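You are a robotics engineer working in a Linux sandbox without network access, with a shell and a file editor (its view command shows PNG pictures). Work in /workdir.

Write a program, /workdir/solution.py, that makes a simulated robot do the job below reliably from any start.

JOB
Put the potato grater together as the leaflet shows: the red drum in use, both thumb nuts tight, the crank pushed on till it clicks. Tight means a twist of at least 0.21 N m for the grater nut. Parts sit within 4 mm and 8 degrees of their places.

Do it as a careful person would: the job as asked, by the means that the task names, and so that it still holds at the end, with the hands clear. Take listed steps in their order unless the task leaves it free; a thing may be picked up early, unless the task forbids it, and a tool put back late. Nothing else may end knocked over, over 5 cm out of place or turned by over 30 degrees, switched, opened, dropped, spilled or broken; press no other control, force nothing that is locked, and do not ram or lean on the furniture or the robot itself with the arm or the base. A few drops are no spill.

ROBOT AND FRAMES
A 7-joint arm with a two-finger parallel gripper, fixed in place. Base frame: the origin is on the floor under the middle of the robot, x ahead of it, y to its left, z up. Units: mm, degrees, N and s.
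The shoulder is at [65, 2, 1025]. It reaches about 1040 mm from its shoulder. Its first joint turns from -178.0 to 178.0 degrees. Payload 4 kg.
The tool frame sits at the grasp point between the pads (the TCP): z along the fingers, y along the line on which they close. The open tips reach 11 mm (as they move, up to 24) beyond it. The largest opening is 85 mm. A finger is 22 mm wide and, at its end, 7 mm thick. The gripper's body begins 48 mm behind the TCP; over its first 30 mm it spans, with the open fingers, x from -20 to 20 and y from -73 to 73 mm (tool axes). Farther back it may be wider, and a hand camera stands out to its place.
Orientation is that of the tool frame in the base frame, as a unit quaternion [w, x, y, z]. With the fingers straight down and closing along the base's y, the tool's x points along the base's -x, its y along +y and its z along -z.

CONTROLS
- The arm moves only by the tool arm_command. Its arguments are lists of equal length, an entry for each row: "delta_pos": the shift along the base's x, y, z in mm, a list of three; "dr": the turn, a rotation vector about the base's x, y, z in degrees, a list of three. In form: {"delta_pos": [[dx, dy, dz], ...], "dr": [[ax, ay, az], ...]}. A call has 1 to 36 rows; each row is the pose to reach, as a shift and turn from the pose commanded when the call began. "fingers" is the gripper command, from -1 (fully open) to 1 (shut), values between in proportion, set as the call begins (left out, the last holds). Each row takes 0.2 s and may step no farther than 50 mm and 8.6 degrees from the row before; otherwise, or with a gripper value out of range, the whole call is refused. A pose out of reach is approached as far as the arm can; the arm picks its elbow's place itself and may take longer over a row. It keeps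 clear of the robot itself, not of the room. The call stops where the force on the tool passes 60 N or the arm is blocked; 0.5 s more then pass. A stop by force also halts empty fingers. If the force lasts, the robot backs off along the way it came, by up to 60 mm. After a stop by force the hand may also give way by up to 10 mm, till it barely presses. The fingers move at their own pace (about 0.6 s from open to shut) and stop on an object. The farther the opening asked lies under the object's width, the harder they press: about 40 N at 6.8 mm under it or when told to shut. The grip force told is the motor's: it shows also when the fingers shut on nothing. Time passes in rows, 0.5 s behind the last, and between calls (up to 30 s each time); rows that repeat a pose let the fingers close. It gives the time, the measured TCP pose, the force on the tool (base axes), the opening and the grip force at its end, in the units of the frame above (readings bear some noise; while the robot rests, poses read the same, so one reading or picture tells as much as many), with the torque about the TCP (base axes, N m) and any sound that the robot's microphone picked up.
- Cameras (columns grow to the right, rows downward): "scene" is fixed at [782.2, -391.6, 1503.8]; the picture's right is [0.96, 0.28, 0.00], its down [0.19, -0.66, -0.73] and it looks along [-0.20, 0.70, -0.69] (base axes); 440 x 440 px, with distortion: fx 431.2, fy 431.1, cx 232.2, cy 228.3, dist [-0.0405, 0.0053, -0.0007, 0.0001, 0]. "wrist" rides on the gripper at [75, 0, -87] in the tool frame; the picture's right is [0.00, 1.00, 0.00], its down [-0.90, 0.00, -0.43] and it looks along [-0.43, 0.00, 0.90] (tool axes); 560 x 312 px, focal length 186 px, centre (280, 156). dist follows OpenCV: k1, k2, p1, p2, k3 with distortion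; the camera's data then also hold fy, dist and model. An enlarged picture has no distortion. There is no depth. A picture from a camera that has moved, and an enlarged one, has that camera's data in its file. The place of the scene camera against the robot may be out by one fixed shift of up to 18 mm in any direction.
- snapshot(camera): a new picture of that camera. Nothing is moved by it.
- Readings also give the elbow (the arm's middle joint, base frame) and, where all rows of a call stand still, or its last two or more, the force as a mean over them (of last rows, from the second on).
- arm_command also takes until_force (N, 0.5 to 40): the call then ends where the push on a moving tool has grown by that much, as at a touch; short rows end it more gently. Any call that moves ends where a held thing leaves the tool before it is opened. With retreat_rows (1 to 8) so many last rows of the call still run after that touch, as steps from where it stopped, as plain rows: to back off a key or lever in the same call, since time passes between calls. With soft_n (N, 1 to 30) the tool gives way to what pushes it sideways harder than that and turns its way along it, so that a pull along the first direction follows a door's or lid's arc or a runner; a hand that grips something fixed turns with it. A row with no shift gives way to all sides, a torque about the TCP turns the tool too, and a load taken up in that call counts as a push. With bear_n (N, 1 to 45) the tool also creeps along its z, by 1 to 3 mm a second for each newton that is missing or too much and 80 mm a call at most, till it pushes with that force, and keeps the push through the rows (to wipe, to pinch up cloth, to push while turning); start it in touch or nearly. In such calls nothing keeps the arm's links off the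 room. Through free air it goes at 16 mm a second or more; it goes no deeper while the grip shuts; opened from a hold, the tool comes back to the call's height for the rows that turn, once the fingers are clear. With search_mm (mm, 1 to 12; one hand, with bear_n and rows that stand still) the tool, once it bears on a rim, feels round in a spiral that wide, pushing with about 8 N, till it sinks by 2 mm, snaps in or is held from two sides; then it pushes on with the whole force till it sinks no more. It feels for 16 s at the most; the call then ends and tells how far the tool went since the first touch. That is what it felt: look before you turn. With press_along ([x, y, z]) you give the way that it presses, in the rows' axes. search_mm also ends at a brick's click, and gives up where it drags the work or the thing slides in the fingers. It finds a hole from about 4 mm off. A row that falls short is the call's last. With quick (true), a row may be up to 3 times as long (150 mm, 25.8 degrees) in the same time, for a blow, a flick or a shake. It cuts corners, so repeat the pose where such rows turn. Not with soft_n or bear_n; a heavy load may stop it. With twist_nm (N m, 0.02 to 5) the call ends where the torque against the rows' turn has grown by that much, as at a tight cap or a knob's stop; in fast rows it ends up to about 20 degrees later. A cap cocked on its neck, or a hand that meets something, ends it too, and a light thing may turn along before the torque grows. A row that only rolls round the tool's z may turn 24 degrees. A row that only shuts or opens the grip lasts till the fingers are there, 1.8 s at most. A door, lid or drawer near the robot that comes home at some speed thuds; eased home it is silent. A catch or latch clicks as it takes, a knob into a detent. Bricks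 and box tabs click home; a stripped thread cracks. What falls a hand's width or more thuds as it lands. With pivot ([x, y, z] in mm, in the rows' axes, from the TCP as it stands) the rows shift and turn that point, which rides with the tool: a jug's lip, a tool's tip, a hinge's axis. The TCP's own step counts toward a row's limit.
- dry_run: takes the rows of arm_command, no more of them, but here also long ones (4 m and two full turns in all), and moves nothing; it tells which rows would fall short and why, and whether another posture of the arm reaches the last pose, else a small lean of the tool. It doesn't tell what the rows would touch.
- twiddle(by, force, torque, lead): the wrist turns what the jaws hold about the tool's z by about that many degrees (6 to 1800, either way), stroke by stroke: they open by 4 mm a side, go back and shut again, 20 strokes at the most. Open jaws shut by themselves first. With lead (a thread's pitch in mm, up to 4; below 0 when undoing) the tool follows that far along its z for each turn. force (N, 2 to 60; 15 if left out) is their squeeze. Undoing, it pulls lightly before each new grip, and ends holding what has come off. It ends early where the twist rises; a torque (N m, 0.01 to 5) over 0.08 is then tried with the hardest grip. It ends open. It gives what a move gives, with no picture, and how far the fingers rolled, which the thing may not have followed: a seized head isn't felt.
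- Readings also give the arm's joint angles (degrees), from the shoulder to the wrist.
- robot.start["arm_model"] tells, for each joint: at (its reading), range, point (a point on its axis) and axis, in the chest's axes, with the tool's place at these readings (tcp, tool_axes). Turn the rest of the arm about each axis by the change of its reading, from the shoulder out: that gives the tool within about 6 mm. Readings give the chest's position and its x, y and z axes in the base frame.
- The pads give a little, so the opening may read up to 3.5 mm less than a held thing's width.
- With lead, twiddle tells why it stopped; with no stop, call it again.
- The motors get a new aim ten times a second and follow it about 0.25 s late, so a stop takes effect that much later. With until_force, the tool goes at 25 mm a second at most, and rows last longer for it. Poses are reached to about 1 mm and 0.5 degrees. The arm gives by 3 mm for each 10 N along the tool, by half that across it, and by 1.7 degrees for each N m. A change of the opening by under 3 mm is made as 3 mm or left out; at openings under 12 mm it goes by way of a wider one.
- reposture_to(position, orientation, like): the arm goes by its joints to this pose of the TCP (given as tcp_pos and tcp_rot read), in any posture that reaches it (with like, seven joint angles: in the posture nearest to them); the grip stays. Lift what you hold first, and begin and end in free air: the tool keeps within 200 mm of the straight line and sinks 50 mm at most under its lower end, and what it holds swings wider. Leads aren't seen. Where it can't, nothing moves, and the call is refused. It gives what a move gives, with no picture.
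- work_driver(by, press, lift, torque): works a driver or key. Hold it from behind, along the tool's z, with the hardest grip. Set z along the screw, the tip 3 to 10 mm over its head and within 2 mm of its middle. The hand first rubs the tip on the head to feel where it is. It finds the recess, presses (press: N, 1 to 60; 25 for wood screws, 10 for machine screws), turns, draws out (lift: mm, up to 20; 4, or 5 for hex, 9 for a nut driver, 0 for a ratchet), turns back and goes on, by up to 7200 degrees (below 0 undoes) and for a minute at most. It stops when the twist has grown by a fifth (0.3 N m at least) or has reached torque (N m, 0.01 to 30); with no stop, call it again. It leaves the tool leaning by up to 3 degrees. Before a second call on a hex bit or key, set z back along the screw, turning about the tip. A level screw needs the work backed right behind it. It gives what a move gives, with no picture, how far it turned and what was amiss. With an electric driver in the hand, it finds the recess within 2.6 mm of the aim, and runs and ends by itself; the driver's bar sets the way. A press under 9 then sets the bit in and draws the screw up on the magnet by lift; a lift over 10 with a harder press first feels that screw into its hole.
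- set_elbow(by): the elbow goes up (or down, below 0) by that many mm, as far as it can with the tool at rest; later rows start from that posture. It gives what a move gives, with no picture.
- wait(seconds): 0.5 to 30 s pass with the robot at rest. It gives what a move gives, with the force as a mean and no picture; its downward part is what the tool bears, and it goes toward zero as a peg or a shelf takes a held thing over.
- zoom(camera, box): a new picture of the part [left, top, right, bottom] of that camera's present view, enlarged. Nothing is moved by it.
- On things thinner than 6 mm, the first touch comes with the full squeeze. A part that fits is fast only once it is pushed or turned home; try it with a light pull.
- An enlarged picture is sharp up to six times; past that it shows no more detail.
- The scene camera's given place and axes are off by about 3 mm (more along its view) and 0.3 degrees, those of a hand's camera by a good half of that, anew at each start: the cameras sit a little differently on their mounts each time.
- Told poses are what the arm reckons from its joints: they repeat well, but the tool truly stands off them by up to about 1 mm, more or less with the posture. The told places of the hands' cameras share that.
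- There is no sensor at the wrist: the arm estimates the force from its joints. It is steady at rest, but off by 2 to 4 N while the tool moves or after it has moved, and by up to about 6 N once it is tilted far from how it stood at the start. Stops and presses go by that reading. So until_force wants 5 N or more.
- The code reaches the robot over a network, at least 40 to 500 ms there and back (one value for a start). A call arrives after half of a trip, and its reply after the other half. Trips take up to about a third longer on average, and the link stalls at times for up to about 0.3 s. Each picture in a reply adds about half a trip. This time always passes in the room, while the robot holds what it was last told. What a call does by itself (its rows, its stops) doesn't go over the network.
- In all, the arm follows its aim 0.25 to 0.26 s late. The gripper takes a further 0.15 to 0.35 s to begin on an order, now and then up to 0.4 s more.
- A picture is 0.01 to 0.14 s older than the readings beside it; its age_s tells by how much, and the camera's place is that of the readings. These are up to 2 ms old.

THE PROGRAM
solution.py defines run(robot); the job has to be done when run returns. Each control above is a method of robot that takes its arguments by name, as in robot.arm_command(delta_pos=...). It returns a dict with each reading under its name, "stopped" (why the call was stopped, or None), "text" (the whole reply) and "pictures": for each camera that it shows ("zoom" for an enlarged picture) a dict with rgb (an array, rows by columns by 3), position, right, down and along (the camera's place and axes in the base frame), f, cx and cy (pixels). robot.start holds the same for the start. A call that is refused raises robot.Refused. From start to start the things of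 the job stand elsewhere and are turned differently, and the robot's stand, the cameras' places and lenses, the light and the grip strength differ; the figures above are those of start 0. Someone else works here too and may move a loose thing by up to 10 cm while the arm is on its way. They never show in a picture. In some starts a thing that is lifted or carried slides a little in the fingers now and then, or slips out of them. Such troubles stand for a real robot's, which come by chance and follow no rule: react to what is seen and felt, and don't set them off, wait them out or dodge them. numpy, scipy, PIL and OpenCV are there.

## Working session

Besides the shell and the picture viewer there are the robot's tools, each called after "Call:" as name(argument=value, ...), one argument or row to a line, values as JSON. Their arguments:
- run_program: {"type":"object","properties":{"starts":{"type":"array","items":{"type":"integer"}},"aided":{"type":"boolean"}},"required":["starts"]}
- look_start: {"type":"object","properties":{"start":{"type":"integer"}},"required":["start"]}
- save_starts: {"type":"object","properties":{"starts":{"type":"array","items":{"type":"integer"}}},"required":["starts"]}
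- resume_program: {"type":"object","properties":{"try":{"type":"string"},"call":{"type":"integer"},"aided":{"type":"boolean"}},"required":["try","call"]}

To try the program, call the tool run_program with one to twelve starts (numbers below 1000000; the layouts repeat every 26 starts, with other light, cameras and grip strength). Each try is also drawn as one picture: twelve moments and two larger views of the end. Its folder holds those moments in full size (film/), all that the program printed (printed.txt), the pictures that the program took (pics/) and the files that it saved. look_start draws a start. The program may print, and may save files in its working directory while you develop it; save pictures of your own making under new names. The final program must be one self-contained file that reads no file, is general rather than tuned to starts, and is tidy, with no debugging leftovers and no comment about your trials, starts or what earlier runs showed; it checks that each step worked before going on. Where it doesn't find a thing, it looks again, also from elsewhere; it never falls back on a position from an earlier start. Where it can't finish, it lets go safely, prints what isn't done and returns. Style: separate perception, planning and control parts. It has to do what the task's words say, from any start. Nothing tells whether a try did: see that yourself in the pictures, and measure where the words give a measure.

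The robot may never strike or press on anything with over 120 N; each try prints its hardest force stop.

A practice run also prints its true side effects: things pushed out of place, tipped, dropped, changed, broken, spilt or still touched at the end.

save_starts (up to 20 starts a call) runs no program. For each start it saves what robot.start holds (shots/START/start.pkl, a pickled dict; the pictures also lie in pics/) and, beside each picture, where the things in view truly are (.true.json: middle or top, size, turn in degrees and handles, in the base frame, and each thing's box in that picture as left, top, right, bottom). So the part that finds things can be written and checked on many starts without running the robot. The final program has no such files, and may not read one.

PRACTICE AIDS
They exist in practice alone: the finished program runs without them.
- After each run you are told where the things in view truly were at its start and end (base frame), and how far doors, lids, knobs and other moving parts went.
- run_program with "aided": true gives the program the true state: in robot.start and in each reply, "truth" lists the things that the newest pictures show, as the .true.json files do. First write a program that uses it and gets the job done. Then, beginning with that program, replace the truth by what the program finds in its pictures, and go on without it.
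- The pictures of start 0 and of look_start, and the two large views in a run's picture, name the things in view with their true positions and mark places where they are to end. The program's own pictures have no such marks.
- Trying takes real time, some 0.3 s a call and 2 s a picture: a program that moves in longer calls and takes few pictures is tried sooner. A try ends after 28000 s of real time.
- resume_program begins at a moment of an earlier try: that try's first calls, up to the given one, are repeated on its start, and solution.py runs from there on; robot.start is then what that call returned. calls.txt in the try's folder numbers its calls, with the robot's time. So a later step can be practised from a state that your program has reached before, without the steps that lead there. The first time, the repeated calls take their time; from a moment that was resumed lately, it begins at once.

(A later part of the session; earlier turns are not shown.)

```bash
cd /workdir; cat src/e_scene.py
```

```text
class Scene:
    """What is known of the table and of the things on it."""

    FOUND = 0.56
    ON_TOP, ANYWHERE = (-3, DECK + 3), (-3, 200)

    def __init__(self):
        self.camera = Camera()
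        self.table, self.rim = None, None
        self.things = [Thing(name, kind) for name, kind in make_kinds().items()
                       for _ in range(2 if name in ("plate", "block", "nut") else 1)]
        self.base = self.things[0]
        self.fitted = {}

    def named(self, name):
        return [thing for thing in self.things if thing.name == name]

    def others(self, *left_out):
        return [thing for thing in self.things if thing.pose is not None and thing not in left_out]

    def loose_parts(self, *left_out):
        return [thing for thing in self.others(*left_out, *self.fitted.values()) if thing.kind.grips]

    def inside_rim(self, points):
        """How far the points lie within the table's rim."""
        return -(points[:, :2] @ self.rim[:, :2].T + self.rim[:, 2]).max(1)

    def find_table(self, views):
        """Finds the table's rim; its height, if not yet known, is that at which the views agree best on its colour."""
        middle = np.mean([view.eye[:2] for view in views], axis=0)
        axis = np.arange(-900, 900, 8.0)
        cells = np.stack(np.meshgrid(middle[0] + axis, middle[1] + axis, indexing="ij"), -1).reshape(-1, 2)
        maps = [np.where(np.isinf(view.depths([], 0)), cv2.blur(view.likeness(TABLE), (5, 5)), np.nan)
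                for view in views]

        def from_above(height):
            layers = []
            for view, likeness in zip(views, maps):
                pixels, depth = view.project(np.c_[cells, np.full(len(cells), height)])
                columns, rows = pixels.clip(0, (view.width - 1, view.height - 1)).astype(int).T
                layers.append(np.where(depth < 800, likeness[rows, columns], np.nan))
            seen = ~np.isnan(layers)
            layers, count = np.nan_to_num(layers), seen.sum(0)
            mean = layers.sum(0) / np.maximum(count, 1)
            return mean, np.sum(seen * (layers - mean) ** 2) / np.sum(layers[:, count > 1])

        if self.base.pose is None:
            self.table = min(views[0].eye[2] - np.arange(280, 600, 10.0), key=lambda height: from_above(height)[1])
        top = ndimage.binary_opening((from_above(self.table)[0] > 0.6).reshape(len(axis), -1), iterations=2)
        labels, _ = ndimage.label(ndimage.binary_dilation(top, iterations=8))
        sizes = np.bincount(labels[top])
        self.rim = ConvexHull(cells[(top & (sizes[labels] > 0.15 * sizes.max())).ravel()]).equations

    def put(self, thing, where):
        """Notes a thing's pose; what is fitted to the base moves with it."""
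        if thing is self.base and thing.pose is not None:
            for part in self.fitted.values():
                part.pose = where @ inverse(thing.pose) @ part.pose
        if not thing.kind.spin:
            level = np.cross(Z, where[:3, 2]) if abs(where[2, 2]) < 0.999 else self.base.pose[:3, 0]
            across = unit(np.cross(where[:3, 2], level))
            where = pose(where[:3, 3], np.c_[np.cross(across, where[:3, 2]), across, where[:3, 2]])
        thing.pose = where

    def accept(self, thing, fit):
        good = fit is not None and fit.quality > self.FOUND
        if good:
            self.put(thing, fit.pose)
        return good

    def search(self, thing, views, heights):
        return Search(thing.kind, views, self.others(thing), self.table, heights)

    def find(self, thing, views, heights=ON_TOP, beyond_rim=20):
        """Seeks a thing all over the views."""
        search = self.search(thing, views, (-3, 3) if len(thing.kind.rests) == 1 else heights)
        beyond_rim += 100 * (thing.kind.colour in (RED, BLUE, YELLOW))
        return self.accept(thing, search.best(*search.seeds(40000, lambda at: self.inside_rim(at) > -beyond_rim)))

    def find_near(self, thing, views, guess, spread=6.0):
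        """Seeks a thing about a guess, in any orientation."""
        lowest = apply(guess, thing.shape.corners)[:, 2].min() - self.table
        search = self.search(thing, views, (-3, lowest + 30 if thing.kind.grips else 3))
        return self.accept(thing, search.best(*search.seeds_about(guess, spread, 4000), [guess]))

    def fit_in_seat(self, thing, views, seat, starts, give):
        """The best fit that comes of some poses, and with a give, both in the frame of a seat."""
        starts = seat.pose @ np.array(starts)
        scores = self.search(thing, views, self.ANYWHERE).scores(starts[:, :3, :3],
                                                                 starts[:, :3] @ np.r_[thing.shape.middle, 1], 3)
        fits = [refine(thing.shape, starts[k], views, self.others(thing), 2, give, seat.pose)
                for k in np.argsort(-scores)[:8]]
        return max(fits, key=lambda fit: fit.evidence)

    def find_on_shaft(self, crank, views, seat):
        """Seeks the crank on its shaft, turned any way."""
        starts = [pose(along * Z, turn(Z, angle)) for angle in range(0, 360, 2) for along in range(-8, 9, 2)]
        return self.accept(crank, self.fit_in_seat(crank, views, seat, starts, (1, 1, 4, 1.5, 1.5, 10)))

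    def find_on_plate(self, block, views, seat):
        """Seeks a block on its plate, which may lean either way in its slot."""
        foot = (DECK - seat.pattern.pose[2, 3]) * Z
        starts = [turned(np.eye(4), turn(Y, lean), foot) for lean in np.linspace(-6, 6, 9)]
        fit = self.fit_in_seat(block, views, seat, starts, (2, 1, 0.5, 1, 2, 2))
        if fit.edges > 0.55:
            self.put(block, fit.pose)
        return fit.edges > 0.55

    def fit(self, thing, views, span=3.0, give=None):
        give = give or (FLAT if thing.tilt < 0.3 or not thing.kind.grips else FREE)
        return refine(thing.shape, thing.pose, views, self.others(thing), span, give)

    def square_up(self, thing, views):
        """Takes a thing that stands or lies nearly square as quite square, unless the views speak against that."""
        if thing.tilt < 7:
            square = turned(thing.pose, turn_between(thing.pose[:3, :3] @ thing.rest, Z), thing.middle)
            fit = refine(thing.shape, square, views, self.others(thing), 2, FLAT)
            if fit.edges > self.fit(thing, views, 2, FREE).edges - 0.035:
                self.put(thing, fit.pose)

    def prefer_seat(self, thing, views, seat):
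        """Takes a thing that is at its seat as sitting in it, unless the views speak against that."""
        fit = refine(thing.shape, seat.pose, views, self.others(thing), 2.5)
        if fit.evidence > 0.75 * self.fit(thing, views, 2, FREE).evidence:
            self.accept(thing, fit)

    def fit_held(self, thing, known, view):
        """Fits a thing between the pads, which leave it little freedom but to slide down and to swing.
        known lists the poses in the tool frame that it has had. Gives the fit, and whether it is a new one."""
        spots = apply(known[-1], np.vstack([thing.shape.wire, thing.shape.skin_at]))
        gaps = view.hand.gaps(spots)[:, :2].min(1)
        across, twists = view.tool[:3, 1], thing.kind.twists
        side = unit(np.cross(across, -Z))
        pinch = pose(apply(view.tool, spots[gaps < gaps.min() + 1.5].mean(0) * (1, 0, 1)),
                     np.c_[side, across, np.cross(side, across)])

        def fit(start):
            return refine(thing.shape, start, [view], self.others(), 2, HELD + np.r_[np.zeros(5), twists / 3], pinch)

        def merit(other):
            return other.evidence / (1 + min(turn_size(other.pose, still.pose) / 12, 0.7))

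        still = max((fit(turned(view.tool @ within, turn(pinch[:3, 2], angle), pinch[:3, 3]))
                     for within in known for angle in range(-twists, twists + 1, 4)), key=lambda other: other.evidence)
        search = Search(thing.kind, [view], self.others(), self.table, self.ANYWHERE)
        slid = max(map(fit, search.slides(still.pose, pinch)), key=merit)
        if merit(slid) > 1.7 * still.evidence and slid.quality > max(still.quality + 0.11, 0.55):
            return slid, True
        return still, False

    def fit_carrier(self, carrier, view, held):
        """Fits the base or a board in one close view past a held thing; the view's told pose may be a little off."""
        def fit(shift):
            start = shifted(carrier.pose, view.pose[:3, :2] @ shift)
            return refine(carrier.shape, start, [view], self.others(carrier) + [held], 3, (2, 2, 1.5, 0.25, 0.25, 1))

        told, *others = map(fit, itertools.product((0, -3, 3), repeat=2))
        best = max(others, key=lambda other: other.edges)
        return best if best.edges > told.edges + 0.05 else told

    def refit_base(self, views):
        """Follows the base if it has been pushed a little."""
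        return self.accept(self.base, self.fit(self.base, views)) or self.find_near(self.base, views, self.base.pose,
                                                                                    12)

    def unseated(self, step, views):
        """Whether the views speak against a fitted part being in its seat."""
        thing = self.fitted[step]
        fit = self.fit(thing, views, give=(2, 2, 2, 3, 3, 3))
        short, aside, degrees = step.on(self.base).misfit(Thing(thing.name, thing.kind, fit.pose))
        return bool(fit.shown > 2 and (max(fit.edges, fit.quality) < 0.5 or np.hypot(short, aside) > 4 or degrees > 8))

    def find_base(self, views):
        search = self.search(self.base, views, (-20, 15))
        found = self.accept(self.base, search.best(*search.seeds(40000, lambda at: self.inside_rim(at) > 0)))
        if found:
            self.table = self.base.pose[2, 3]
        return found

    def calibrate(self, views):
        """Learns how the camera sits, and the table's height, from views of the base from several sides."""
        base = self.base
        for span in (2.5, 2):
            slips = [self.search(base, [view], self.ON_TOP).slip(base.pose) for view in views]
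            base.pose = refine(base.shape, base.pose, views, self.others(base), span, (10, 10, 10, 0.02, 0.02, 5),
                               camera=self.camera, slips=slips).pose
        self.table = base.pose[2, 3]

    def find_missing(self, views, heights=ON_TOP):
        for thing in self.things:
            if thing.pose is None:
                self.find(thing, views, heights)

    def review(self, views, *left_out):
        """Checks the loose things that the views show well, and gives those that are not where they were."""
        gone = []
        for thing in self.others(self.base, *left_out, *self.fitted.values()):
            spots = apply(thing.pose, thing.shape.skin_at[:60])
            if thing.name == "leaflet" or max(view.shows(spots, self.others(thing)).mean() for view in views) < 0.5:
                continue
            fit = self.fit(thing, views, give=(3, 3, 2, 0.1, 0.1, 3)
                           if len(thing.kind.rests) == 1 else (3, 3, 3, 5, 5, 5))
            if not self.accept(thing, fit) and fit.quality < 0.5 and fit.shown > 3:
                gone.append(thing)
        return gone

    def find_again(self, things, views):
        """Seeks things that have gone. Those that are not found are left where they were, to be kept clear of."""
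        places = [thing.pose for thing in things]
        for thing in things:
            thing.pose = None
        found = [thing for thing in things if self.find(thing, views) or self.find(thing, views, self.ANYWHERE)]
        for thing, place in zip(things, places):
            if thing not in found:
                thing.pose = place
        return found

    def clearance(self, body, where, things, enough):
        """How near a body comes to the table and to the things, up to enough."""
        vertices = apply(where, body.vertices)
        least, back = min(enough, vertices[:, 2].min() - self.table), inverse(where)
        for thing in things:
            shape, relative = thing.shape, back @ thing.pose
            if least < -3 or body.gap(apply(relative, shape.middle)[None])[0] > shape.radius + least:
                continue
            for one, points in ((body, apply(relative, shape.wire)), (shape, apply(inverse(relative), body.vertices))):
                margin = max(least, 0)
                points = points[((points > one.low - margin) & (points < one.high + margin)).all(1)]
                if len(points):
                    least = min(least, one.gap(points).min())
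        return float(least)
```

```bash
cd /workdir; cat src/d_vision.py
```

```text
# ======================================================================================
# Perception
# ======================================================================================

# Typical looks of each material, once the table top has been balanced to TABLE_TINT.
TABLE_TINT = np.array([110.0, 125.0, 100.0])
PALETTE = {
    TABLE: ((112, 127, 102), (80, 91, 72), (150, 167, 138)),
    WOOD: ((159, 122, 72), (172, 136, 87), (145, 107, 59), (95, 70, 38), (92, 62, 27), (205, 168, 116)),
    GREEN: ((63, 96, 65), (76, 107, 78), (50, 85, 55), (88, 114, 87), (12, 37, 19), (23, 47, 27), (113, 146, 112)),
    BLACK: ((46, 44, 37), (46, 49, 42), (55, 48, 37), (46, 37, 24), (24, 24, 20), (80, 83, 75)),
    WHITE: ((187, 182, 156), (186, 176, 135), (138, 126, 92), (129, 126, 103), (183, 194, 165), (235, 240, 210)),
    RED: ((138, 39, 25), (100, 36, 20), (155, 69, 56), (60, 20, 12), (165, 95, 80)),
    BLUE: ((60, 92, 140), (113, 131, 163), (83, 107, 148), (35, 59, 93), (45, 58, 78)),
    YELLOW: ((190, 146, 26), (156, 118, 17), (209, 169, 75), (190, 180, 90), (196, 154, 49), (99, 72, 14)),
    BRASS: ((122, 93, 21), (153, 118, 38), (106, 68, 17), (207, 214, 113), (110, 65, 7), (205, 178, 74),
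            (70, 55, 14), (240, 240, 170), (200, 160, 40)),
    BROWN: ((61, 36, 15), (68, 44, 21), (37, 20, 6)),
}
EDGE_BINS = 8
POINTS_PER_FACT = 40  # Neighbouring edge points err alike: so many of them count as one measurement.
FREE, FLAT, HELD = (10, 10, 10, 20, 20, 20), (10, 10, 3, 0.02, 0.02, 20), (2, 1.5, 3, 1, 1.5, 0.5)
CUBE_TURNS = Rotation.create_group("O").as_matrix()


def colour_features(rgb):
    total = rgb.sum(-1) + 30
    return np.stack([(rgb[..., 0] - rgb[..., 1]) / total / 0.022, (rgb[..., 2] - rgb[..., 1]) / total / 0.028,
                     np.log(total) / 0.4], axis=-1)


@functools.lru_cache(maxsize=None)
def likeness_table():
    """For each colour, in 64 levels a channel, how much it looks like each material (0 to 1)."""
    levels = np.arange(2.0, 256, 4)
    colours = colour_features(np.stack(np.meshgrid(levels, levels, levels, indexing="ij"), -1).reshape(-1, 3))
    misfit = np.array([cKDTree(colour_features(np.array(PALETTE[c], float))).query(colours)[0] ** 2
                       for c in sorted(PALETTE)])
    likeness = np.exp(-0.4 * (misfit - np.minimum(0.85 * misfit.min(0), 9)))
    return np.vstack([likeness, np.zeros(len(colours))]).astype(np.float32)


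def greenish(rgb):
    """Which pixels may show the table top or the base, whatever the cast of the light."""
    rgb = rgb.astype(np.float32) + 1
    green = 2 * rgb[..., 1] / (rgb[..., 0] + rgb[..., 2])
    return (green > 1.07) & (rgb[..., 1] > 0.93 * rgb[..., 0]) & (rgb[..., 1] > 45)


def stitch(tiles):
    """One picture from four enlarged quarters, listed by columns, with their exposures evened out."""
    a, b, c, d = (tile["rgb"].astype(np.float32) for tile in tiles)

    def step(p, q):
        return np.median((p.sum(-1) + 3) / (q.sum(-1) + 3))

    right = step(a[:, -1], c[:, 0])
    gains = np.array([1, step(a[-1], b[0]), right, right * step(c[-1], d[0])])
    gains /= np.exp(np.log(gains).mean())
    whole = np.hstack([np.vstack([a * gains[0], b * gains[1]]), np.vstack([c * gains[2], d * gains[3]])])
    return dict(tiles[0], rgb=whole.clip(0, 255).astype(np.uint8))


def camera_pose(picture):
    axes = np.c_[picture["right"], picture["down"], picture["along"]]
    return pose(picture["position"], Rotation.from_matrix(axes).as_matrix())


def table_bearing(picture, shoulder):
    """In which direction from the shoulder the table lies, roughly, by the scene camera."""
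    rows, columns = np.nonzero(ndimage.binary_opening(greenish(cv2.blur(picture["rgb"], (3, 3))), iterations=2))
    if len(rows) < 50:
        rows, columns = np.array([picture["cy"]]), np.array([picture["cx"]])
    camera = camera_pose(picture)
    rays = np.c_[columns - picture["cx"], rows - picture["cy"], np.full(len(rows), picture["f"])] @ camera[:3, :3].T
    points = camera[:3, 3] + rays * ((shoulder[2] - 280 - camera[2, 3]) / np.minimum(rays[:, 2:], -1e-3)) - shoulder
    near = np.linalg.norm(points[:, :2], axis=1) < 800
    bearings = np.degrees(np.arctan2(points[:, 1], points[:, 0]))[near if near.any() else slice(None)]
    return float(np.percentile(bearings, (10, 90)).mean())


class Camera:
    """What has been learnt of the wrist camera: its colour balance and how it sits on its mount."""

    def __init__(self):
        self.balance = np.ones(3)
        self.error = np.eye(4)

    def balance_on_table(self, pictures):
        pixels = np.vstack([rgb[::3, ::3][greenish(rgb[::3, ::3])] for rgb in pictures]).astype(float)
        features = colour_features(pixels)[:, :2]
        counts, rows, columns = np.histogram2d(*features.T, bins=60)
        row, column = np.unravel_index(ndimage.gaussian_filter(counts, 1.5).argmax(), counts.shape)
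        common = np.linalg.norm(features - (rows[row:row + 2].mean(), columns[column:column + 2].mean()), axis=1) < 0.8
        self.balance = TABLE_TINT / np.median(pixels[common], axis=0)


class View:
    """A picture of the wrist camera, with the pose and the opening of the hand at that time."""

    def __init__(self, picture, tool, opening, camera):
        self.rgb, self.focal = picture["rgb"], picture["f"]
        self.centre = np.array([picture["cx"] - 0.5, picture["cy"] - 0.5])
        self.height, self.width = self.rgb.shape[:2]
        self.told, self.tool, self.camera = camera_pose(picture), tool, camera
        self.hand = hand_solids(round(opening), whole=False)

    @property
    def pose(self):
        return self.told @ self.camera.error

    @property
    def eye(self):
        return self.pose[:3, 3]

    def project(self, points):
        local = apply(inverse(self.pose), points)
        depth = np.maximum(local[..., 2], 1.0)
        return local[..., :2] / depth[..., None] * self.focal + self.centre, depth

    def rays(self, pixels):
        return np.c_[(pixels - self.centre) / self.focal, np.ones(len(pixels))] @ self.pose[:3, :3].T

    def meets(self, rays, height):
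        return self.eye + rays * ((height - self.eye[2]) / np.minimum(rays[:, 2], -1e-3))[:, None]

    def holds(self, pixels, margin=3):
        return ((pixels > margin) & (pixels < (self.width - 1 - margin, self.height - 1 - margin))).all(-1)

    def tones(self):
        return cv2.GaussianBlur(np.sqrt((self.rgb * self.camera.balance).astype(np.float32) + 4), (0, 0), 0.8)

    def codes(self):
        """Each pixel's column in the likeness table."""
        levels = ((self.tones ** 2 - 4).clip(0, 255) // 4).astype(np.int32)
        return (levels[..., 0] * 64 + levels[..., 1]) * 64 + levels[..., 2]

    def likeness(self, colour):
        return likeness_table()[colour][self.codes]

    def edges(self):
        """Rows, columns and directions (radians) of the edge pixels."""
        smooth = cv2.GaussianBlur(self.tones, (0, 0), 0.8)
        dx, dy = (cv2.Sobel(smooth, cv2.CV_32F, *order) * (1000 / 8) for order in ((1, 0), (0, 1)))
        strongest = (dx * dx + dy * dy).argmax(2)[..., None]
        dx, dy = (np.take_along_axis(d, strongest, 2)[..., 0] for d in (dx, dy))
        rows, columns = np.nonzero(cv2.Canny(dx.astype(np.int16), dy.astype(np.int16), 65, 130, L2gradient=True))
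        return rows, columns, np.arctan2(dy[rows, columns], dx[rows, columns]) + np.pi / 2

    def edge_distances(self):
        """For each of some directions, every pixel's distance from an edge that runs about that way."""
        rows, columns, directions = self.edges
        maps = []
        for k in range(EDGE_BINS):
            near = np.abs(np.sin(directions - np.pi * k / EDGE_BINS)) < 0.33
            free = np.ones((self.height, self.width), np.uint8)
            free[rows[near], columns[near]] = 0
            maps.append((2 * cv2.distanceTransform(free, cv2.DIST_L2, 3).clip(0, 127)).astype(np.uint8))
        return np.array(maps).reshape(EDGE_BINS, -1)

    def paint(self, canvas, body, where, margin, lowest=-np.inf):
        """Draws the depths of a body's solids, where they are nearer than what the canvas has."""
        for hull in body.hulls:
            corners = apply(where, hull.points[hull.vertices])
            pixels, depth = self.project(corners)
            if corners[:, 2].max() < lowest or depth.min() < 15:
                continue
            pixels = pixels.clip(-9000, 9000).round().astype(np.int32)
            left, top = np.maximum(pixels.min(0) - margin, 0)
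            right, bottom = np.maximum(pixels.max(0) + margin + 1, 0)
            part = canvas[top:bottom, left:right]
            if part.size:
                outline, mask = cv2.convexHull(pixels) - (left, top), np.zeros(part.shape, np.uint8)
                cv2.fillConvexPoly(mask, outline.astype(np.int32), 1)
                cv2.polylines(mask, [outline.astype(np.int32)], True, 1, 2 * margin + 1)
                np.minimum(part, depth.mean(), out=part, where=mask > 0)

    def depths(self, things, lowest):
        """A rough depth picture of the hand and of those solids of the things that reach above a height."""
        canvas = np.full((self.height, self.width), np.inf, np.float32)
        self.paint(canvas, self.hand, self.tool, round(self.focal / 60))
        for thing in things:
            self.paint(canvas, thing.shape, thing.pose, 2, lowest)
        canvas[[0, -1]] = canvas[:, [0, -1]] = 0
        return canvas

    def shows(self, points, screens):
        """Which points are in the picture and hidden neither by the hand nor by one of the screens."""
        seen, eye = self.holds(self.project(points)[0]), self.eye
        for body, where, slack in [(self.hand, self.tool, 1.0)] + [(t.shape, t.pose, -0.3) for t in screens]:
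            index = np.flatnonzero(seen)
            toward = eye - points[index]
            middle = apply(where, body.middle) - points[index]
            share = np.clip(np.sum(middle * toward, axis=1) / np.sum(toward ** 2, axis=1), 0, 1)
            near = np.linalg.norm(middle - share[:, None] * toward, axis=1) < body.radius + 2
            if near.any():
                back = inverse(where)
                lifted = points[index[near]] + (0 if slack > 0 else 2) * unit(toward[near])
                seen[index[near]] = ~body.hides(apply(back, lifted), apply(back, eye), slack)
        return seen

    def match(self, shape, where, screens, span, slip):
        """Seeks the edges of a shape up to span mm to each side. Gives, for each edge point in sight,
        its place, the way in which moving it counts, how far it has to go (mm), the edge's strength
        (0 to 1), the size of a pixel there and the length of edge that it stands for."""
        at, along, length = shape.seen_edges(apply(inverse(where), self.eye), 400)
        at, along = apply(where, at), along @ where[:3, :3].T
        seen = self.shows(at, screens)
        at, along, length = at[seen], along[seen], length[seen]
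        if len(at) < 6:
            return None
        pixels, depth = self.project(at + slip)
        run = unit(self.project(at + slip + 0.2 * along)[0] - pixels)
        normal = np.c_[-run[:, 1], run[:, 0]]
        pixel_size = depth / self.focal
        reach = max(2.5, span / np.median(pixel_size))
        pace = 0.5 if reach < 8 else 1.0
        steps = np.arange(-np.ceil(reach / pace) - 2, np.ceil(reach / pace) + 3) * pace
        line = pixels[:, None] + normal[:, None] * steps[None, :, None]
        profile = sum(cv2.remap(self.tones, (line + k * run[:, None]).astype(np.float32), None, cv2.INTER_LINEAR,
                                borderMode=cv2.BORDER_REPLICATE) for k in (-2, 0, 2)) / 3
        slope = np.linalg.norm(profile[:, 2:] - profile[:, :-2], axis=2) / (2 * pace)
        before, here, after = slope[:, :-2], slope[:, 1:-1], slope[:, 2:]
        steps = steps[2:-2]
        merit = np.where((here >= after) & (here > before), np.sqrt(np.minimum(here, 0.8)), 0)
        best = np.arange(len(at)), (merit * np.exp(-0.8 * (steps / reach) ** 2)).argmax(1)
        bend = np.minimum(before[best] - 2 * here[best] + after[best], -1e-6)
        offset = steps[best[1]] + pace * np.clip((before[best] - after[best]) / (2 * bend), -1, 1)
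        strength = np.clip((here[best] - 0.05) / 0.25, 0, 1) * (merit[best] > 0)
        sideways = -np.sum(normal * (pixels - self.centre), axis=1) / self.focal
        return at, np.c_[normal, sideways] @ self.pose[:3, :3].T, offset * pixel_size, strength, pixel_size, length

    def colour_match(self, shape, where, screens):
        """How well each seen point of the skin has its colour."""
        at, colours = shape.seen_skin(apply(inverse(where), self.eye), 120)
        at, colours = apply(where, at[colours != STEEL]), colours[colours != STEEL]
        seen = self.shows(at, screens)
        columns, rows = self.project(at[seen])[0].round().astype(int).T
        return likeness_table()[colours[seen], self.codes[rows, columns]]


@dataclass
class Fit:
    """A pose, the shares of its edges and skin that the pictures bear out, and its edges in sight (radii a view)."""
    pose: np.ndarray
    edges: float
    colour: float
    shown: float

    @property
    def quality(self):
        return (0.65 * self.edges + 0.35 * self.colour) * min(1.0, self.shown / 2) ** 0.5

    @property
    def evidence(self):
        """For choosing between poses: edges that are there count for one, missing ones against it."""
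        return max(self.edges - 0.42, 0.01) * self.shown ** 0.8 * (0.15 + self.colour)


def refine(shape, start, views, screens, span=3.0, give=FREE, frame=None, camera=None, slips=0.0):
    """Fits a shape's pose to the edges in the views. give: how far the start may be off (mm, degrees), along the
    base's axes or about a frame. Each view may slip a little, as its told pose is not exact; slips are first
    guesses at that. With camera, the mount is fitted too."""
    where, count = start, 12 + 2 * len(views)
    frame = pose(apply(start, shape.middle)) if frame is None else frame
    pivot, ways = apply(inverse(start), frame[:3, 3]), frame[:3, :3]
    mount_give = np.array([2, 2, 2.5, 0.25, 0.25, 0.25]) if camera else np.full(6, 1e-4)
    stiffness = np.r_[give, mount_give, np.full(count - 12, 0.5 if len(views) > 1 else 1e-4)] ** -2.0
    state = np.zeros(count)
    state[12:] = np.ravel(slips)
    if camera:
        state[6:12] = np.r_[camera.error[:3, 3], rotvec(camera.error[:3, :3])]
    spans = [span * 0.65 ** k for k in range(max(2, int(np.log(span / 0.6) / 0.43)) + 1)]
    for span in spans + [spans[-1]] * 2:
        middle, rows, found = apply(where, pivot), [], []
        for k, view in enumerate(views):
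            axes, own = view.pose[:3, :3], slice(12 + 2 * k, 14 + 2 * k)
            match = view.match(shape, where, screens, span, axes[:, :2] @ state[own])
            if match:
                at, way = match[:2]
                row = np.zeros((len(at), count))
                row[:, :6] = np.c_[way @ ways, np.radians(np.cross(at - middle, way) @ ways)]
                row[:, 6:12] = -np.c_[way @ axes, np.radians(np.cross(at - view.eye, way) @ axes)]
                row[:, own] = way @ axes[:, :2]
                rows.append(row)
                found.append(np.c_[match[2:]])
        if not rows:
            return Fit(where, 0.0, 0.0, 0.0)
        rows, (offset, strength, pixel, length) = np.vstack(rows), np.vstack(found).T
        noise, step = np.hypot(0.7 * pixel, 0.15), np.zeros(count)
        for _ in range(5):
            rest = (offset - rows @ step) / np.maximum(noise, span / 3)
            weight = strength / (1 + rest ** 2) ** 2 / noise ** 2 / POINTS_PER_FACT
            step = np.linalg.solve(rows.T @ (rows * weight[:, None]) + np.diag(stiffness),
                                   rows.T @ (weight * offset) - stiffness * state)
        state += step
        where = shifted(turned(where, from_rotvec(ways @ step[3:6]), middle), ways @ step[:3])
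        if camera:
            camera.error = pose(state[6:9], from_rotvec(state[9:12]))
    borne = np.sqrt(strength) * np.exp(-0.5 * ((offset - rows @ step) / (1.3 * noise)) ** 2)
    colours = np.concatenate([view.colour_match(shape, where, screens) for view in views])
    return Fit(where, borne @ length / length.sum(), colours.sum() / (len(colours) + 1),
               length.sum() / shape.radius / len(found) ** 0.7)


class Search:
    """Seeks a kind of thing in some views by trying many poses and breeding the best of them.
    A pose is kept as a rotation and the place of the shape's middle."""

    def __init__(self, kind, views, known, table, heights):
        """heights: the least and the most that its lowest point may lie above the table."""
        self.kind, self.shape, self.views, self.known = kind, kind.shape, views, known
        self.table, self.heights, self.flat = table, heights, len(kind.rests) == 1
        self.depths = [view.depths([thing for thing in known if thing.name != "leaflet"], table + 17) for view in views]
        self.tinted = self.shape.skin_at[self.shape.skin_colour == kind.colour] - self.shape.middle
        self.random = np.random.default_rng(len(views) + len(known))

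    def scores(self, rots, places, blur):
        """How well each pose fits, from 0 to 1; edges count up to blur mm off."""
        points, along, colours = self.shape.sketches
        points, split = points - self.shape.middle.astype(np.float32)[:, None], Shape.SKETCH_EDGES
        sums = np.zeros((4, len(rots)))
        for view, depths in zip(self.views, self.depths):
            pixels, depth = view.project(places)
            overhang = 0.7 * self.shape.radius * view.focal / np.median(depth)
            index = np.flatnonzero(view.holds(pixels, -overhang) & (depth > 40))
            for chunk in np.array_split(index, len(index) // 2000 + 1):
                back = inverse(view.pose)
                rot, at = (back[:3, :3] @ rots[chunk]).astype(np.float32), apply(back, places[chunk]).astype(np.float32)
                side = ((at[:, None] @ rot)[:, 0] @ Shape.SIDES.T).argmin(1)
                local, run = rot @ points[side] + at[..., None], rot @ along[side]
                z = np.maximum(local[:, 2], 1)
                x, y = local[:, 0] / z, local[:, 1] / z
                column = (x * view.focal + (view.centre[0] + 0.5)).clip(0, view.width - 1).astype(np.int32)
                row = (y * view.focal + (view.centre[1] + 0.5)).clip(0, view.height - 1).astype(np.int32)
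                pixel = row * view.width + column
                seen = depths.ravel()[pixel] > z - 8
                angle = np.arctan2(run[:, 1] - y[:, :split] * run[:, 2], run[:, 0] - x[:, :split] * run[:, 2])
                bins = (angle * (EDGE_BINS / np.pi) + (EDGE_BINS + 0.5)).astype(np.int32) % EDGE_BINS
                reach = 2 * (blur * view.focal / z[:, :split] + 1)
                edges = np.maximum(1 - view.edge_distances[bins, pixel[:, :split]] / reach, 0)
                tinted = seen[:, split:] & (colours[side] != STEEL)
                likeness = likeness_table()[colours[side], view.codes.ravel()[pixel[:, split:]]]
                sums[:, chunk] += ((edges * seen[:, :split]).sum(1), seen[:, :split].sum(1),
                                   (likeness * tinted).sum(1), tinted.sum(1))
        return sums[0] / (sums[1] + 0.4 * split) * (0.3 + 0.7 * sums[2] / (sums[3] + 2))

    def orientations(self, count):
        """Random orientations: most of them near the ways in which it can rest, the first way most often."""
        rests = np.array([turn_between(up, Z) for up in self.kind.rests])
        pick = self.random.integers(0, len(rests), count) * (self.random.random(count) < 0.6)
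        lean = self.random.normal(size=(count, 3)) * self.random.choice((0, 0, 8, 15, 30), (count, 1)) * (not self.flat)
        yaw = np.outer(self.random.uniform(0, 360, count), Z)
        turns = Rotation.from_rotvec(lean, degrees=True) * Rotation.from_rotvec(yaw, degrees=True)
        return turns.as_matrix() @ rests[pick]

    def settle(self, rots, places):
        """Keeps the poses within the heights."""
        under = (rots[:, 2] @ (self.shape.corners - self.shape.middle).T).min(1)
        places[:, 2] = np.clip(places[:, 2], *(self.table + height - under for height in self.heights))
        return rots, places

    def seeds(self, count, allowed):
        """Poses that put a bit of its skin on a pixel of its colour, beside an edge that no known thing explains."""
        rots, places = [], []
        for view in self.views:
            free = np.isinf(view.depths(self.known, self.table + 17))
            edgy = view.edge_distances.min(0).reshape(free.shape) < 2 * (2 + view.focal / 150)
            votes = np.cumsum((view.likeness(self.kind.colour) ** 2 * (free & edgy)).ravel(), dtype=float)
            if votes[-1] < 20:
                continue
            pixel = np.searchsorted(votes, self.random.uniform(0, votes[-1], 6 * count // len(self.views)))
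            rays = view.rays(np.c_[pixel % view.width, pixel // view.width])
            rays = rays[allowed(view.meets(rays, self.table + 20))][:count // len(self.views)]
            n = len(rays)
            if n < 20:
                continue
            rot = self.orientations(n)
            spot = (rot @ self.tinted[self.random.integers(0, len(self.tinted), n), :, None])[..., 0]
            under = (rot[:, 2] @ (self.shape.corners - self.shape.middle).T).min(1)
            floor = self.random.choice((0, BOARD_TOP), n) * (not self.flat)
            floor = np.where(self.random.random(n) < 0.6, floor, self.random.uniform(*self.heights, n))
            place = view.meets(rays, self.table + floor - under + spot[:, 2]) - spot
            near = allowed(place) & (np.linalg.norm(place - view.eye, axis=1) < 900)
            rots.append(rot[near])
            places.append(place[near])
        return np.vstack(rots + [np.zeros((0, 3, 3))]), np.vstack(places + [np.zeros((0, 3))])

    def seeds_about(self, guess, spread, count):
        """Poses around a guess."""
        rots = np.where(self.random.random((count, 1, 1)) < 0.5, guess[:3, :3], self.orientations(count))
        return self.vary(rots, np.tile(apply(guess, self.shape.middle), (count, 1)), spread)

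    def look_alikes(self, rots, places):
        """The poses turned by all quarter turns about the middle of their coloured part; a board's also slid along."""
        turns = CUBE_TURNS[CUBE_TURNS[:, 2, 2] > 0.9] if self.flat else CUBE_TURNS
        pivot = (self.tinted.min(0) + self.tinted.max(0)) / 2
        others = (rots[:, None] @ turns).reshape(-1, 3, 3)
        moved = np.repeat(places + rots @ pivot, len(turns), axis=0) - others @ pivot
        for along in np.arange(-200, 201, 10) if self.flat else ():
            others, moved = np.vstack([others, rots]), np.vstack([moved, places + along * rots[..., 0]])
        return self.settle(others, moved)

    def vary(self, rots, places, size):
        count = len(rots)
        scale = size * self.random.choice((0.35, 1.0), (count, 1))
        spin = self.random.normal(size=(count, 3)) * scale * np.degrees(1.3 / self.shape.radius)
        shift = self.random.normal(size=(count, 3)) * scale * (1, 1, 0.6)
        spin[:, :2] *= (self.random.random((count, 1)) < 0.6) & (not self.flat)
        return self.settle(Rotation.from_rotvec(spin, degrees=True).as_matrix() @ rots, places + shift)

    def distinct(self, rots, places, scores, count, per_cell):
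        """The best poses, but only so many for one place and one way up."""
        order = np.argsort(-scores)[:40 * count]
        cell = max(20, self.shape.radius / 2)
        up = np.round(rots[order, 2] * 1.2)
        up = np.c_[np.abs(up[:, :2]) * bool(self.kind.spin),
                   up[:, 2]] if self.kind.spin != 1 else np.round(rots[order, 0] * 1.2)
        taken, keep = {}, []
        for index, key in zip(order, map(tuple, np.c_[np.round(places[order, :2] / cell), up])):
            taken[key] = taken.get(key, 0) + 1
            if taken[key] <= per_cell:
                keep.append(index)
        return rots[keep[:count]], places[keep[:count]], scores[keep[:count]]

    def breed(self, rots, places):
        blur = np.clip(self.shape.radius / 7, 3.5, 14)
        scores = self.scores(rots, places, blur)
        rounds = ((240, 6, 16), (160, 5, 20), (100, 4, 24), (70, 3, 30), (50, 2, 40), (36, 2, 50), (24, 1, 60),
                  (16, 1, 60))
        for number, (count, per_cell, brood) in enumerate(rounds):
            rots, places, _ = self.distinct(rots, places, scores, count, per_cell)
            if number in (3, 6):
                alike = self.look_alikes(rots[:2], places[:2])
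                rots, places = np.vstack([rots, alike[0]]), np.vstack([places, alike[1]])
            count = len(rots)
            young = self.vary(np.repeat(rots, brood, axis=0), np.repeat(places, brood, axis=0), 0.7 * blur)
            young[0][::brood], young[1][::brood] = rots, places
            blur = max(0.82 * blur, 1.5)
            scores = self.scores(*young, blur)
            best = scores.reshape(count, brood).argmax(1) + np.arange(count) * brood
            rots, places, scores = young[0][best], young[1][best], scores[best]
        return self.distinct(rots, places, scores, 8, 1)

    def slip(self, where):
        """The shift along the picture's axes, up to 12 mm, at which a pose fits the first view best."""
        slips = np.array(list(itertools.product(np.arange(-12, 12.5), repeat=2)))
        places = apply(where, self.shape.middle) + slips @ self.views[0].pose[:3, :2].T
        rots = np.tile(where[:3, :3], (len(slips), 1, 1))
        return slips[(self.scores(rots, places, 1.5) + self.scores(rots, places, 4)).argmax()]

    def slides(self, where, pinch):
        """The likeliest poses of a held thing that has slid along the z of its pinch, or swung about the y."""
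        count, axes, middle = 3000, pinch[:3, :3], apply(where, self.shape.middle) - pinch[:3, 3]
        swing = self.random.normal(size=count) * self.random.choice((0, 0, 5, 25), count)
        drop = self.random.uniform(0, 32, count)
        turns = Rotation.from_rotvec(np.outer(swing, axes[:, 1]), degrees=True).as_matrix()
        rots, places = turns @ where[:3, :3], pinch[:3, 3] + turns @ middle + np.outer(drop, axes[:, 2])
        scores, poses = self.scores(rots, places, 2.5) * np.where(swing, 0.93, 1), []
        for _ in range(5):
            best = scores.argmax()
            poses.append(pose(places[best] - rots[best] @ self.shape.middle, rots[best]))
            scores[(np.abs(drop - drop[best]) < 4) & (np.abs(swing - swing[best]) < 6)] = -1
        return poses

    def plausible(self, where):
        """Whether it could rest there: on the table or on a known thing, and not inside one."""
        shape, middle = self.shape, apply(where, self.shape.middle)
        skin = shape.skin_at[:400]
        core = skin - 0.9 * shape.skin_normal[:400]
        gap = apply(where, shape.corners)[:, 2].min() - self.table
        for thing in self.known:
            if np.linalg.norm(thing.middle - middle) < thing.shape.radius + shape.radius + 5:
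                relative = inverse(thing.pose) @ where
                deep, shared = thing.shape.fills(apply(relative, skin), 3.5), thing.shape.fills(apply(relative, core),
                                                                                                0)
                if deep.mean() > 0.04 or shared.mean() > 0.4:
                    return False
                gap = min(gap, thing.shape.gap(apply(relative, np.vstack([skin, shape.wire]))).min())
        return gap < 5

    def merit(self, fit):
        return fit.evidence * (1 + 0.08 * (fit.pose[2, :3] @ self.kind.rests[0] > 0.8))

    def polish(self, rots, places, guesses=()):
        """The fits that come of some poses, the best first."""
        starts = [*(pose(at - rot @ self.shape.middle, rot) for rot, at in zip(rots, places)), *guesses]
        fits = [refine(self.shape, start, self.views, self.known, 2.5, FLAT if self.flat else FREE) for start in starts]
        return sorted(fits, key=self.merit, reverse=True)

    def best(self, rots, places, guesses=()):
        """The best fit that comes of some seeds and guesses, or None."""
        if not len(rots):
            return None
        rots, places, scores = self.breed(rots, places)
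        fits = self.polish(rots[scores > 0.6 * scores[0]], places, guesses)
        rots, places = self.look_alikes(fits[0].pose[None, :3, :3], apply(fits[0].pose, self.shape.middle)[None])
        rots, places, _ = self.distinct(rots, places, self.scores(rots, places, 3), 4, 1)
        fits = sorted(fits + self.polish(rots, places), key=self.merit, reverse=True)
        return next((fit for fit in fits if self.plausible(fit.pose)), None)
```

```bash
cd /workdir; sed -n 1,330p src/h_job.py
```

```text
class Mover:
    """Moves the hand, and what it holds, through free air."""

    def __init__(self, arm, planner):
        self.arm, self.planner, self.kinematics = arm, planner, planner.kinematics
        self.load = None

    def check(self, stopped):
        if self.load and self.arm.opening < 1.2:
            raise Setback(f"the {self.load.thing.name} slipped out")
        if stopped:
            raise Setback(stopped.split(";")[0])

    def travel(self, tool):
        """Goes to a pose by a free way, with the elbow up."""
        arm = self.arm
        if arm.reply["joint angles"][5] < 0:
            self.unfold_wrist()
        self.check(arm.follow(self.planner.route(arm.tool, tool, arm.opening, self.load)))
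        if abs(arm.reply["joint angles"][2]) > 20:
            self.check(arm.call("set_elbow", by=120))
        if arm.distance(tool) > 2.5 or turn_size(arm.tool, tool) > 1.5:
            self.check(arm.line(tool))
        if arm.distance(tool) > 6 or turn_size(arm.tool, tool) > 4:
            raise Setback("the arm fell short")

    def shift(self, by, pace=10):
        self.check(self.arm.line(self.kinematics.within_reach(shifted(self.arm.tool, by)), pace))

    def rise(self, height):
        self.shift(max(height - self.arm.tool[2, 3], 0) * Z, 30)

    def back_off(self):
        self.shift(-Planner.BACK_OFF * self.arm.tool[:3, 2])

    def reposture(self, tool):
        """Rises to the height of a pose and goes there in the posture that the arm works in."""
        arm = self.arm
        self.rise(tool[2, 3] + 40)
        high = shifted(tool, 30 * Z)
        self.check(arm.call("reposture_to", position=high[:3, 3].tolist(), like=self.kinematics.joints(high),
                            orientation=np.roll(Rotation.from_matrix(high[:3, :3]).as_quat(), 1).tolist()))

    def unfold_wrist(self):
        """Brings a wrist that has bent over backwards through its straight posture, high above the table."""
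        arm = self.arm
        self.rise(self.planner.scene.table + 300)
        bend, roll = arm.reply["joint angles"][5:]
        axis, wrist = arm.tool[:3, :3] @ turn(Z, roll + 180) @ Y, apply(arm.tool, -self.kinematics.hand * Z)
        self.check(arm.follow([turned(arm.tool, turn(axis, angle), wrist)
                               for angle in np.linspace(0, max(35 - bend, 0), 18)]))

    def cramped(self):
        """Whether the joints are far from the posture that the arm works in."""
        return np.abs(np.array(self.arm.reply["joint angles"]) - self.kinematics.joints(self.arm.tool)).max() > 45


class Watcher:
    """Takes the camera to where it can see, and keeps the scene up to date."""

    def __init__(self, mover, start):
        self.mover, self.arm, self.planner, self.scene = mover, mover.arm, mover.planner, mover.planner.scene
        self.facing = table_bearing(start["pictures"]["scene"], mover.kinematics.shoulder)

    def view(self, picture):
        return View(picture, self.arm.tool, self.arm.opening, self.scene.camera)

    def view_of(self, shape, where, margin):
        corners = apply(where, shape.corners)
        return self.view(self.arm.picture_of(np.vstack([corners + margin * way for way in (X, Y, -X, -Y)])))

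    def view_around(self, point, radius):
        return self.view(self.arm.picture_of(point + circle(radius, 0, sides=12)))

    def sweep(self, side):
        """Wide views from a ring high above the table."""
        views = []
        for offset in np.arange(-45, 56, 20):
            tool = self.planner.lookout(self.facing + side * offset, side)
            if self.scene.table is not None:
                self.mover.travel(tool)
            elif views:
                self.mover.check(self.arm.follow(self.planner.swing(self.arm.tool, tool)))
            else:
                self.mover.reposture(tool)
            views.append(self.view(self.arm.wide_picture()))
        return views

    def seek_base(self):
        """Finds the table and the base, looking ever farther to the sides. Gives the views that it took."""
        scene, ahead, views = self.scene, self.facing, []
        for side, aside in ((1, 0), (-1, 0), (1, 50), (-1, -50)):
            self.facing = ahead + aside
            views += self.sweep(side)
            scene.camera.balance_on_table([view.rgb for view in views])
            scene.find_table(views)
            if scene.find_base(views):
                return views
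        raise Setback("the base is not to be seen")

    def survey(self):
        """Finds the table and all that is on it."""
        scene, views = self.scene, self.seek_base()
        self.facing = self.planner.kinematics.polar(scene.base.middle)[1]
        leaflet = scene.named("leaflet")[0]
        scene.find(leaflet, views)
        scene.calibrate(self.views_of_base())
        views += self.sweep(-1)
        scene.find_table(views)
        scene.find(leaflet, views)
        scene.find_missing(views)
        scene.find_missing(views)

    def views_of_base(self):
        base, views = self.scene.base, []
        for tool in self.planner.calibration_poses(self.arm.mount, base.middle, self.arm.tool):
            self.mover.travel(tool)
            views.append(self.view_of(base.shape, base.pose, 8))
        return views

    def look_at(self, target, radius, *left_out):
        """Goes in turn to two places from which a ball shows well."""
        for tool in self.planner.viewpoints(self.arm.mount, target, radius, self.arm.tool, left_out):
            self.mover.travel(tool)
            if self.arm.opening < 80 and not self.mover.load:
                self.arm.open_to(85)
            yield

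    def inspect(self, thing):
        """Looks at a thing from two sides, and checks what stands around it. Gives the close views, if it is there."""
        scene, close, wide = self.scene, [], []
        for _ in self.look_at(thing.middle, thing.shape.radius, thing):
            close.append(self.view_of(thing.shape, thing.pose, 14))
            wide.append(self.view_around(thing.middle - 10 * Z, 140))
        if close and scene.find_near(thing, close, thing.pose):
            scene.square_up(thing, close)
            scene.find_again(scene.review(wide, thing), wide)
            return close
        thing.pose = None
        if wide:
            scene.find_again(scene.review(wide) + [thing], wide)
        return None

    def inspect_crank(self, crank, seat):
        """Gives close views of the crank, if it shows on its shaft."""
        scene, hub, close, wide = self.scene, apply(seat.pose, 30 * Z), [], []
        for _ in self.look_at(hub, 65, crank):
            close.append(self.view_around(hub, 95))
            wide.append(self.view_of(scene.base.shape, scene.base.pose, 15))
        if close:
            scene.refit_base(wide)
        return close if close and scene.find_on_shaft(crank, close, seat.pattern.on(scene.base)) else None

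    def tipped_out(self, block, seat):
        """How far a block shows to lie outward of its seat."""
        middle, outward = apply(seat.pose, block.shape.middle), seat.outward
        views = [self.view_around(middle, 40) for _ in self.look_at(middle + 9 * outward, 12, block)]
        return float((block.middle - middle) @ outward) if views and self.scene.find_on_plate(block, views,
                                                                                              seat) else 0.0

    def doubtful_steps(self):
        """Looks the grater over, and gives the steps whose parts do not show in their seats, not even from nearby."""
        scene, base, steps = self.scene, self.scene.base, []
        whole = [self.view_of(base.shape, base.pose, 50) for _ in self.look_at(base.middle + 30 * Z, 140)]
        scene.refit_base(whole)
        for step, thing in scene.fitted.items():
            if scene.unseated(step, whole):
                close = [self.view_of(thing.shape, thing.pose, 14)
                         for _ in self.look_at(thing.middle, thing.shape.radius, thing)]
                steps += [step] * scene.unseated(step, close or whole)
        return steps

    def seek_below(self, thing, point):
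        """Seeks a thing that fell from a point."""
        target = np.r_[point[:2], self.scene.table + 30]
        views = [self.view_around(target, 170) for _ in self.look_at(target, 110)]
        if views:
            self.scene.find_again(self.scene.review(views) + [thing], views)

    def seek_all(self, side):
        """Looks the whole table over for things that have gone."""
        scene, views = self.scene, self.sweep(side)
        held = [self.mover.load.thing] if self.mover.load else []
        if scene.fit(scene.base, views).quality < scene.FOUND:
            scene.find_base(views)
        scene.find_again(scene.review(views) + [t for t in scene.things if t.pose is None and t not in held], views)

    def locate(self, thing):
        """Makes sure where a thing is, seeking all over the table if it has gone. Gives close views of it."""
        for side in (1, -1, 0):
            for _ in range(2):
                views = thing.pose is not None and self.inspect(thing)
                if views:
                    return views
            if side:
                thing.pose = None
                self.seek_all(side)
        raise Unseen(f"the {thing.name} is not to be seen")

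    def measure_load(self):
        """Measures how the held thing sits in the fingers. Gives whether it could."""
        load, tool = self.mover.load, self.arm.tool
        corners = np.vstack([apply(tool @ within, load.thing.shape.corners) for within in load.gripped])
        picture = self.arm.picture_of(np.vstack([corners + way for way in (*circle(8, 0, sides=4), -20 * Z)]))
        fit, slid = self.scene.fit_held(load.thing, load.gripped, self.view(picture))
        if fit.quality > 0.45:
            load.within = inverse(tool) @ fit.pose
            load.gripped += [load.within] * slid
        return fit.quality > 0.45

    def sight(self, seat, goal):
        """The goal as the camera sees it from here, or None if the seat does not show where it should."""
        carrier, load = seat.carrier, self.mover.load
        if carrier is None:
            return goal
        held = Thing("held", load.thing.kind, self.arm.tool @ load.within)
        fit = self.scene.fit_carrier(carrier, self.view_around(goal[:3, 3], 75), held)
        if fit.edges > 0.5:
            return fit.pose @ inverse(carrier.pose) @ goal
        return goal if fit.shown < 1 else None


class Fitter:
    """Takes things and puts them in their seats."""

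    THREAD, PITCH, PLAY = 6.5, 1.0, 1.5

    def __init__(self, watcher):
        self.watcher, self.mover, self.arm = watcher, watcher.mover, watcher.arm
        self.planner, self.scene = watcher.planner, watcher.scene
        self.fast, self.doubted, self.pushes = set(), {}, 0

    def reach_down(self, tool):
        """Brings the open fingers gently from where they are backed off to a pose."""
        arm, above = self.arm, tool @ pose(-Planner.BACK_OFF * Z)
        if arm.follow([above] + straight(above, tool, 5) + [tool], until_force=9) and arm.distance(tool) > 2.5:
            arm.line(above)
            raise Setback("the fingers met something on their way")

    def grip(self, thing, move, views, step=None):
        arm, scene, before = self.arm, self.scene, thing.pose
        arm.open_to(move.opening)
        self.mover.travel(move.pick @ pose(-Planner.BACK_OFF * Z))
        view = self.watcher.view_of(thing.shape, before, 12)
        fit = scene.fit(thing, [view], give=(2, 2, 2, 3, 3, 3))
        confirmed = thing in self.doubted and thing.kind.apart(self.doubted.pop(thing), before)[0] < 2
        if (fit.quality < 0.5 or fit.edges < 0.45) and not confirmed:
            self.doubted[thing] = before
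            raise Setback(f"the {thing.name} has been moved")
        now = scene.fit(thing, views + [view], 2).pose
        self.reach_down(shifted(move.pick, apply(now @ inverse(before), move.pick[:3, 3]) - move.pick[:3, 3]))
        arm.open_to(0)
        if not -6 < arm.opening - move.hold.width < 4 or arm.opening < 1.2:
            arm.open_to(move.opening)
            self.mover.back_off()
            raise Setback(f"the fingers did not close on the {thing.name}")
        within = inverse(move.hold.tool)
        self.mover.load, thing.pose = Load(thing, within, [within], arm.opening, move, step), None

    def take(self, thing, move, views, step=None, out=Z):
        """Grips a thing and draws it out of its place."""
        arm = self.arm
        self.grip(thing, move, views, step)
        if arm.line(shifted(arm.tool, 14 * out), 4, until_force=10) and arm.opening > 1.2:
            self.let_go()
            self.mover.back_off()
            raise Setback(f"the {thing.name} is held fast")
        self.mover.check(None)
        self.mover.shift(24 * out, 8)
        self.watcher.measure_load()

    def tool_for(self, move, goal, back):
        """The tool pose that brings the load to so far before a goal."""
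        load = self.mover.load
        if not load.thing.kind.spin:
            planned = move.goal @ move.hold.tool @ load.within
            goal = pose(goal[:3, 3], turn_between(planned[:3, 2], goal[:3, 2]) @ planned[:3, :3])
        return shifted(goal, -back * move.seat.way) @ inverse(load.within)

    def close_in(self, tool, seat):
        """Brings the load into line with a pose before its seat, and then along the way in to that pose.
        A block comes down beside the drum and pushes it back, as the drum may have slid under the block's place."""
        ahead = self.short_of(tool, seat)
        level = shifted(tool, -ahead * seat.way)
        if seat.name == "block" and ahead > 5:
            beside, against = (shifted(tool, out * seat.outward + 2 * seat.way) for out in (7, -0.5))
            level = shifted(level, 7 * seat.outward)
            rest = straight(level, beside, 15) + [beside] + straight(beside, against, 2.5) + [against, tool]
        else:
            rest = straight(level, tool, 15)
        self.mover.check(self.arm.follow(straight(self.arm.tool, level, 6, 3) + [level] + rest + [tool]))

    def line_up(self, move):
        """Brings the load just before its seat, and gives the tool pose at which it will be home."""
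        seat, arm, load = move.seat, self.arm, self.mover.load
        low = seat.engage + 6
        high = self.planner.clear_distance(load.thing, move.goal, seat, low)
        self.mover.travel(self.tool_for(move, move.goal, high))
        for back in (high, low, low) if high > low + 12 else (low, low):
            if not self.watcher.measure_load() and seat.engage:
                raise Setback(f"it does not show how the {load.thing.name} sits in the fingers")
            seen = self.watcher.sight(seat, move.goal)
            if seen is None:
                raise SeatGone(f"the {seat.carrier.name} is not where it was")
            tool = self.tool_for(move, seen, back)
            mm, degrees = load.thing.kind.apart(arm.tool @ load.within, tool @ load.within)
            if back == low and mm < 0.6 and degrees < 0.7:
                break
            if degrees > 7 or load.thing.kind.apart(load.within, inverse(move.hold.tool))[0] > 6:
                raise Setback(f"the {load.thing.name} has slid in the fingers")
            self.close_in(tool, seat)
        return self.tool_for(move, seen, 0)

    def short_of(self, home, seat):
        return float((home[:3, 3] - self.arm.tool[:3, 3]) @ seat.way)

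    def withdraw(self, home, seat):
        self.mover.shift((self.short_of(home, seat) - seat.engage - 14) * seat.way, 6)
        raise Setback(f"the {self.mover.load.thing.name} does not go in")

    def slide_in(self, home, seat, enough, beyond=5):
        """Slides the load along its way till it is at most so far short of home, feeling for the seat if it catches."""
        arm, start = self.arm, shifted(home, -self.short_of(home, seat) * seat.way)
        arm.follow([start] + straight(start, shifted(home, beyond * seat.way), 2.5), until_force=7)
        self.mover.check(None)
        if self.short_of(home, seat) > enough and seat.engage:
            arm.stay(3, bear_n=4 + 6 * self.mover.load.tries, search_mm=3, press_along=seat.way.tolist())
            self.mover.check(None)
            if self.short_of(home, seat) > max(enough, 0.25 * seat.engage):
                self.withdraw(home, seat)
```

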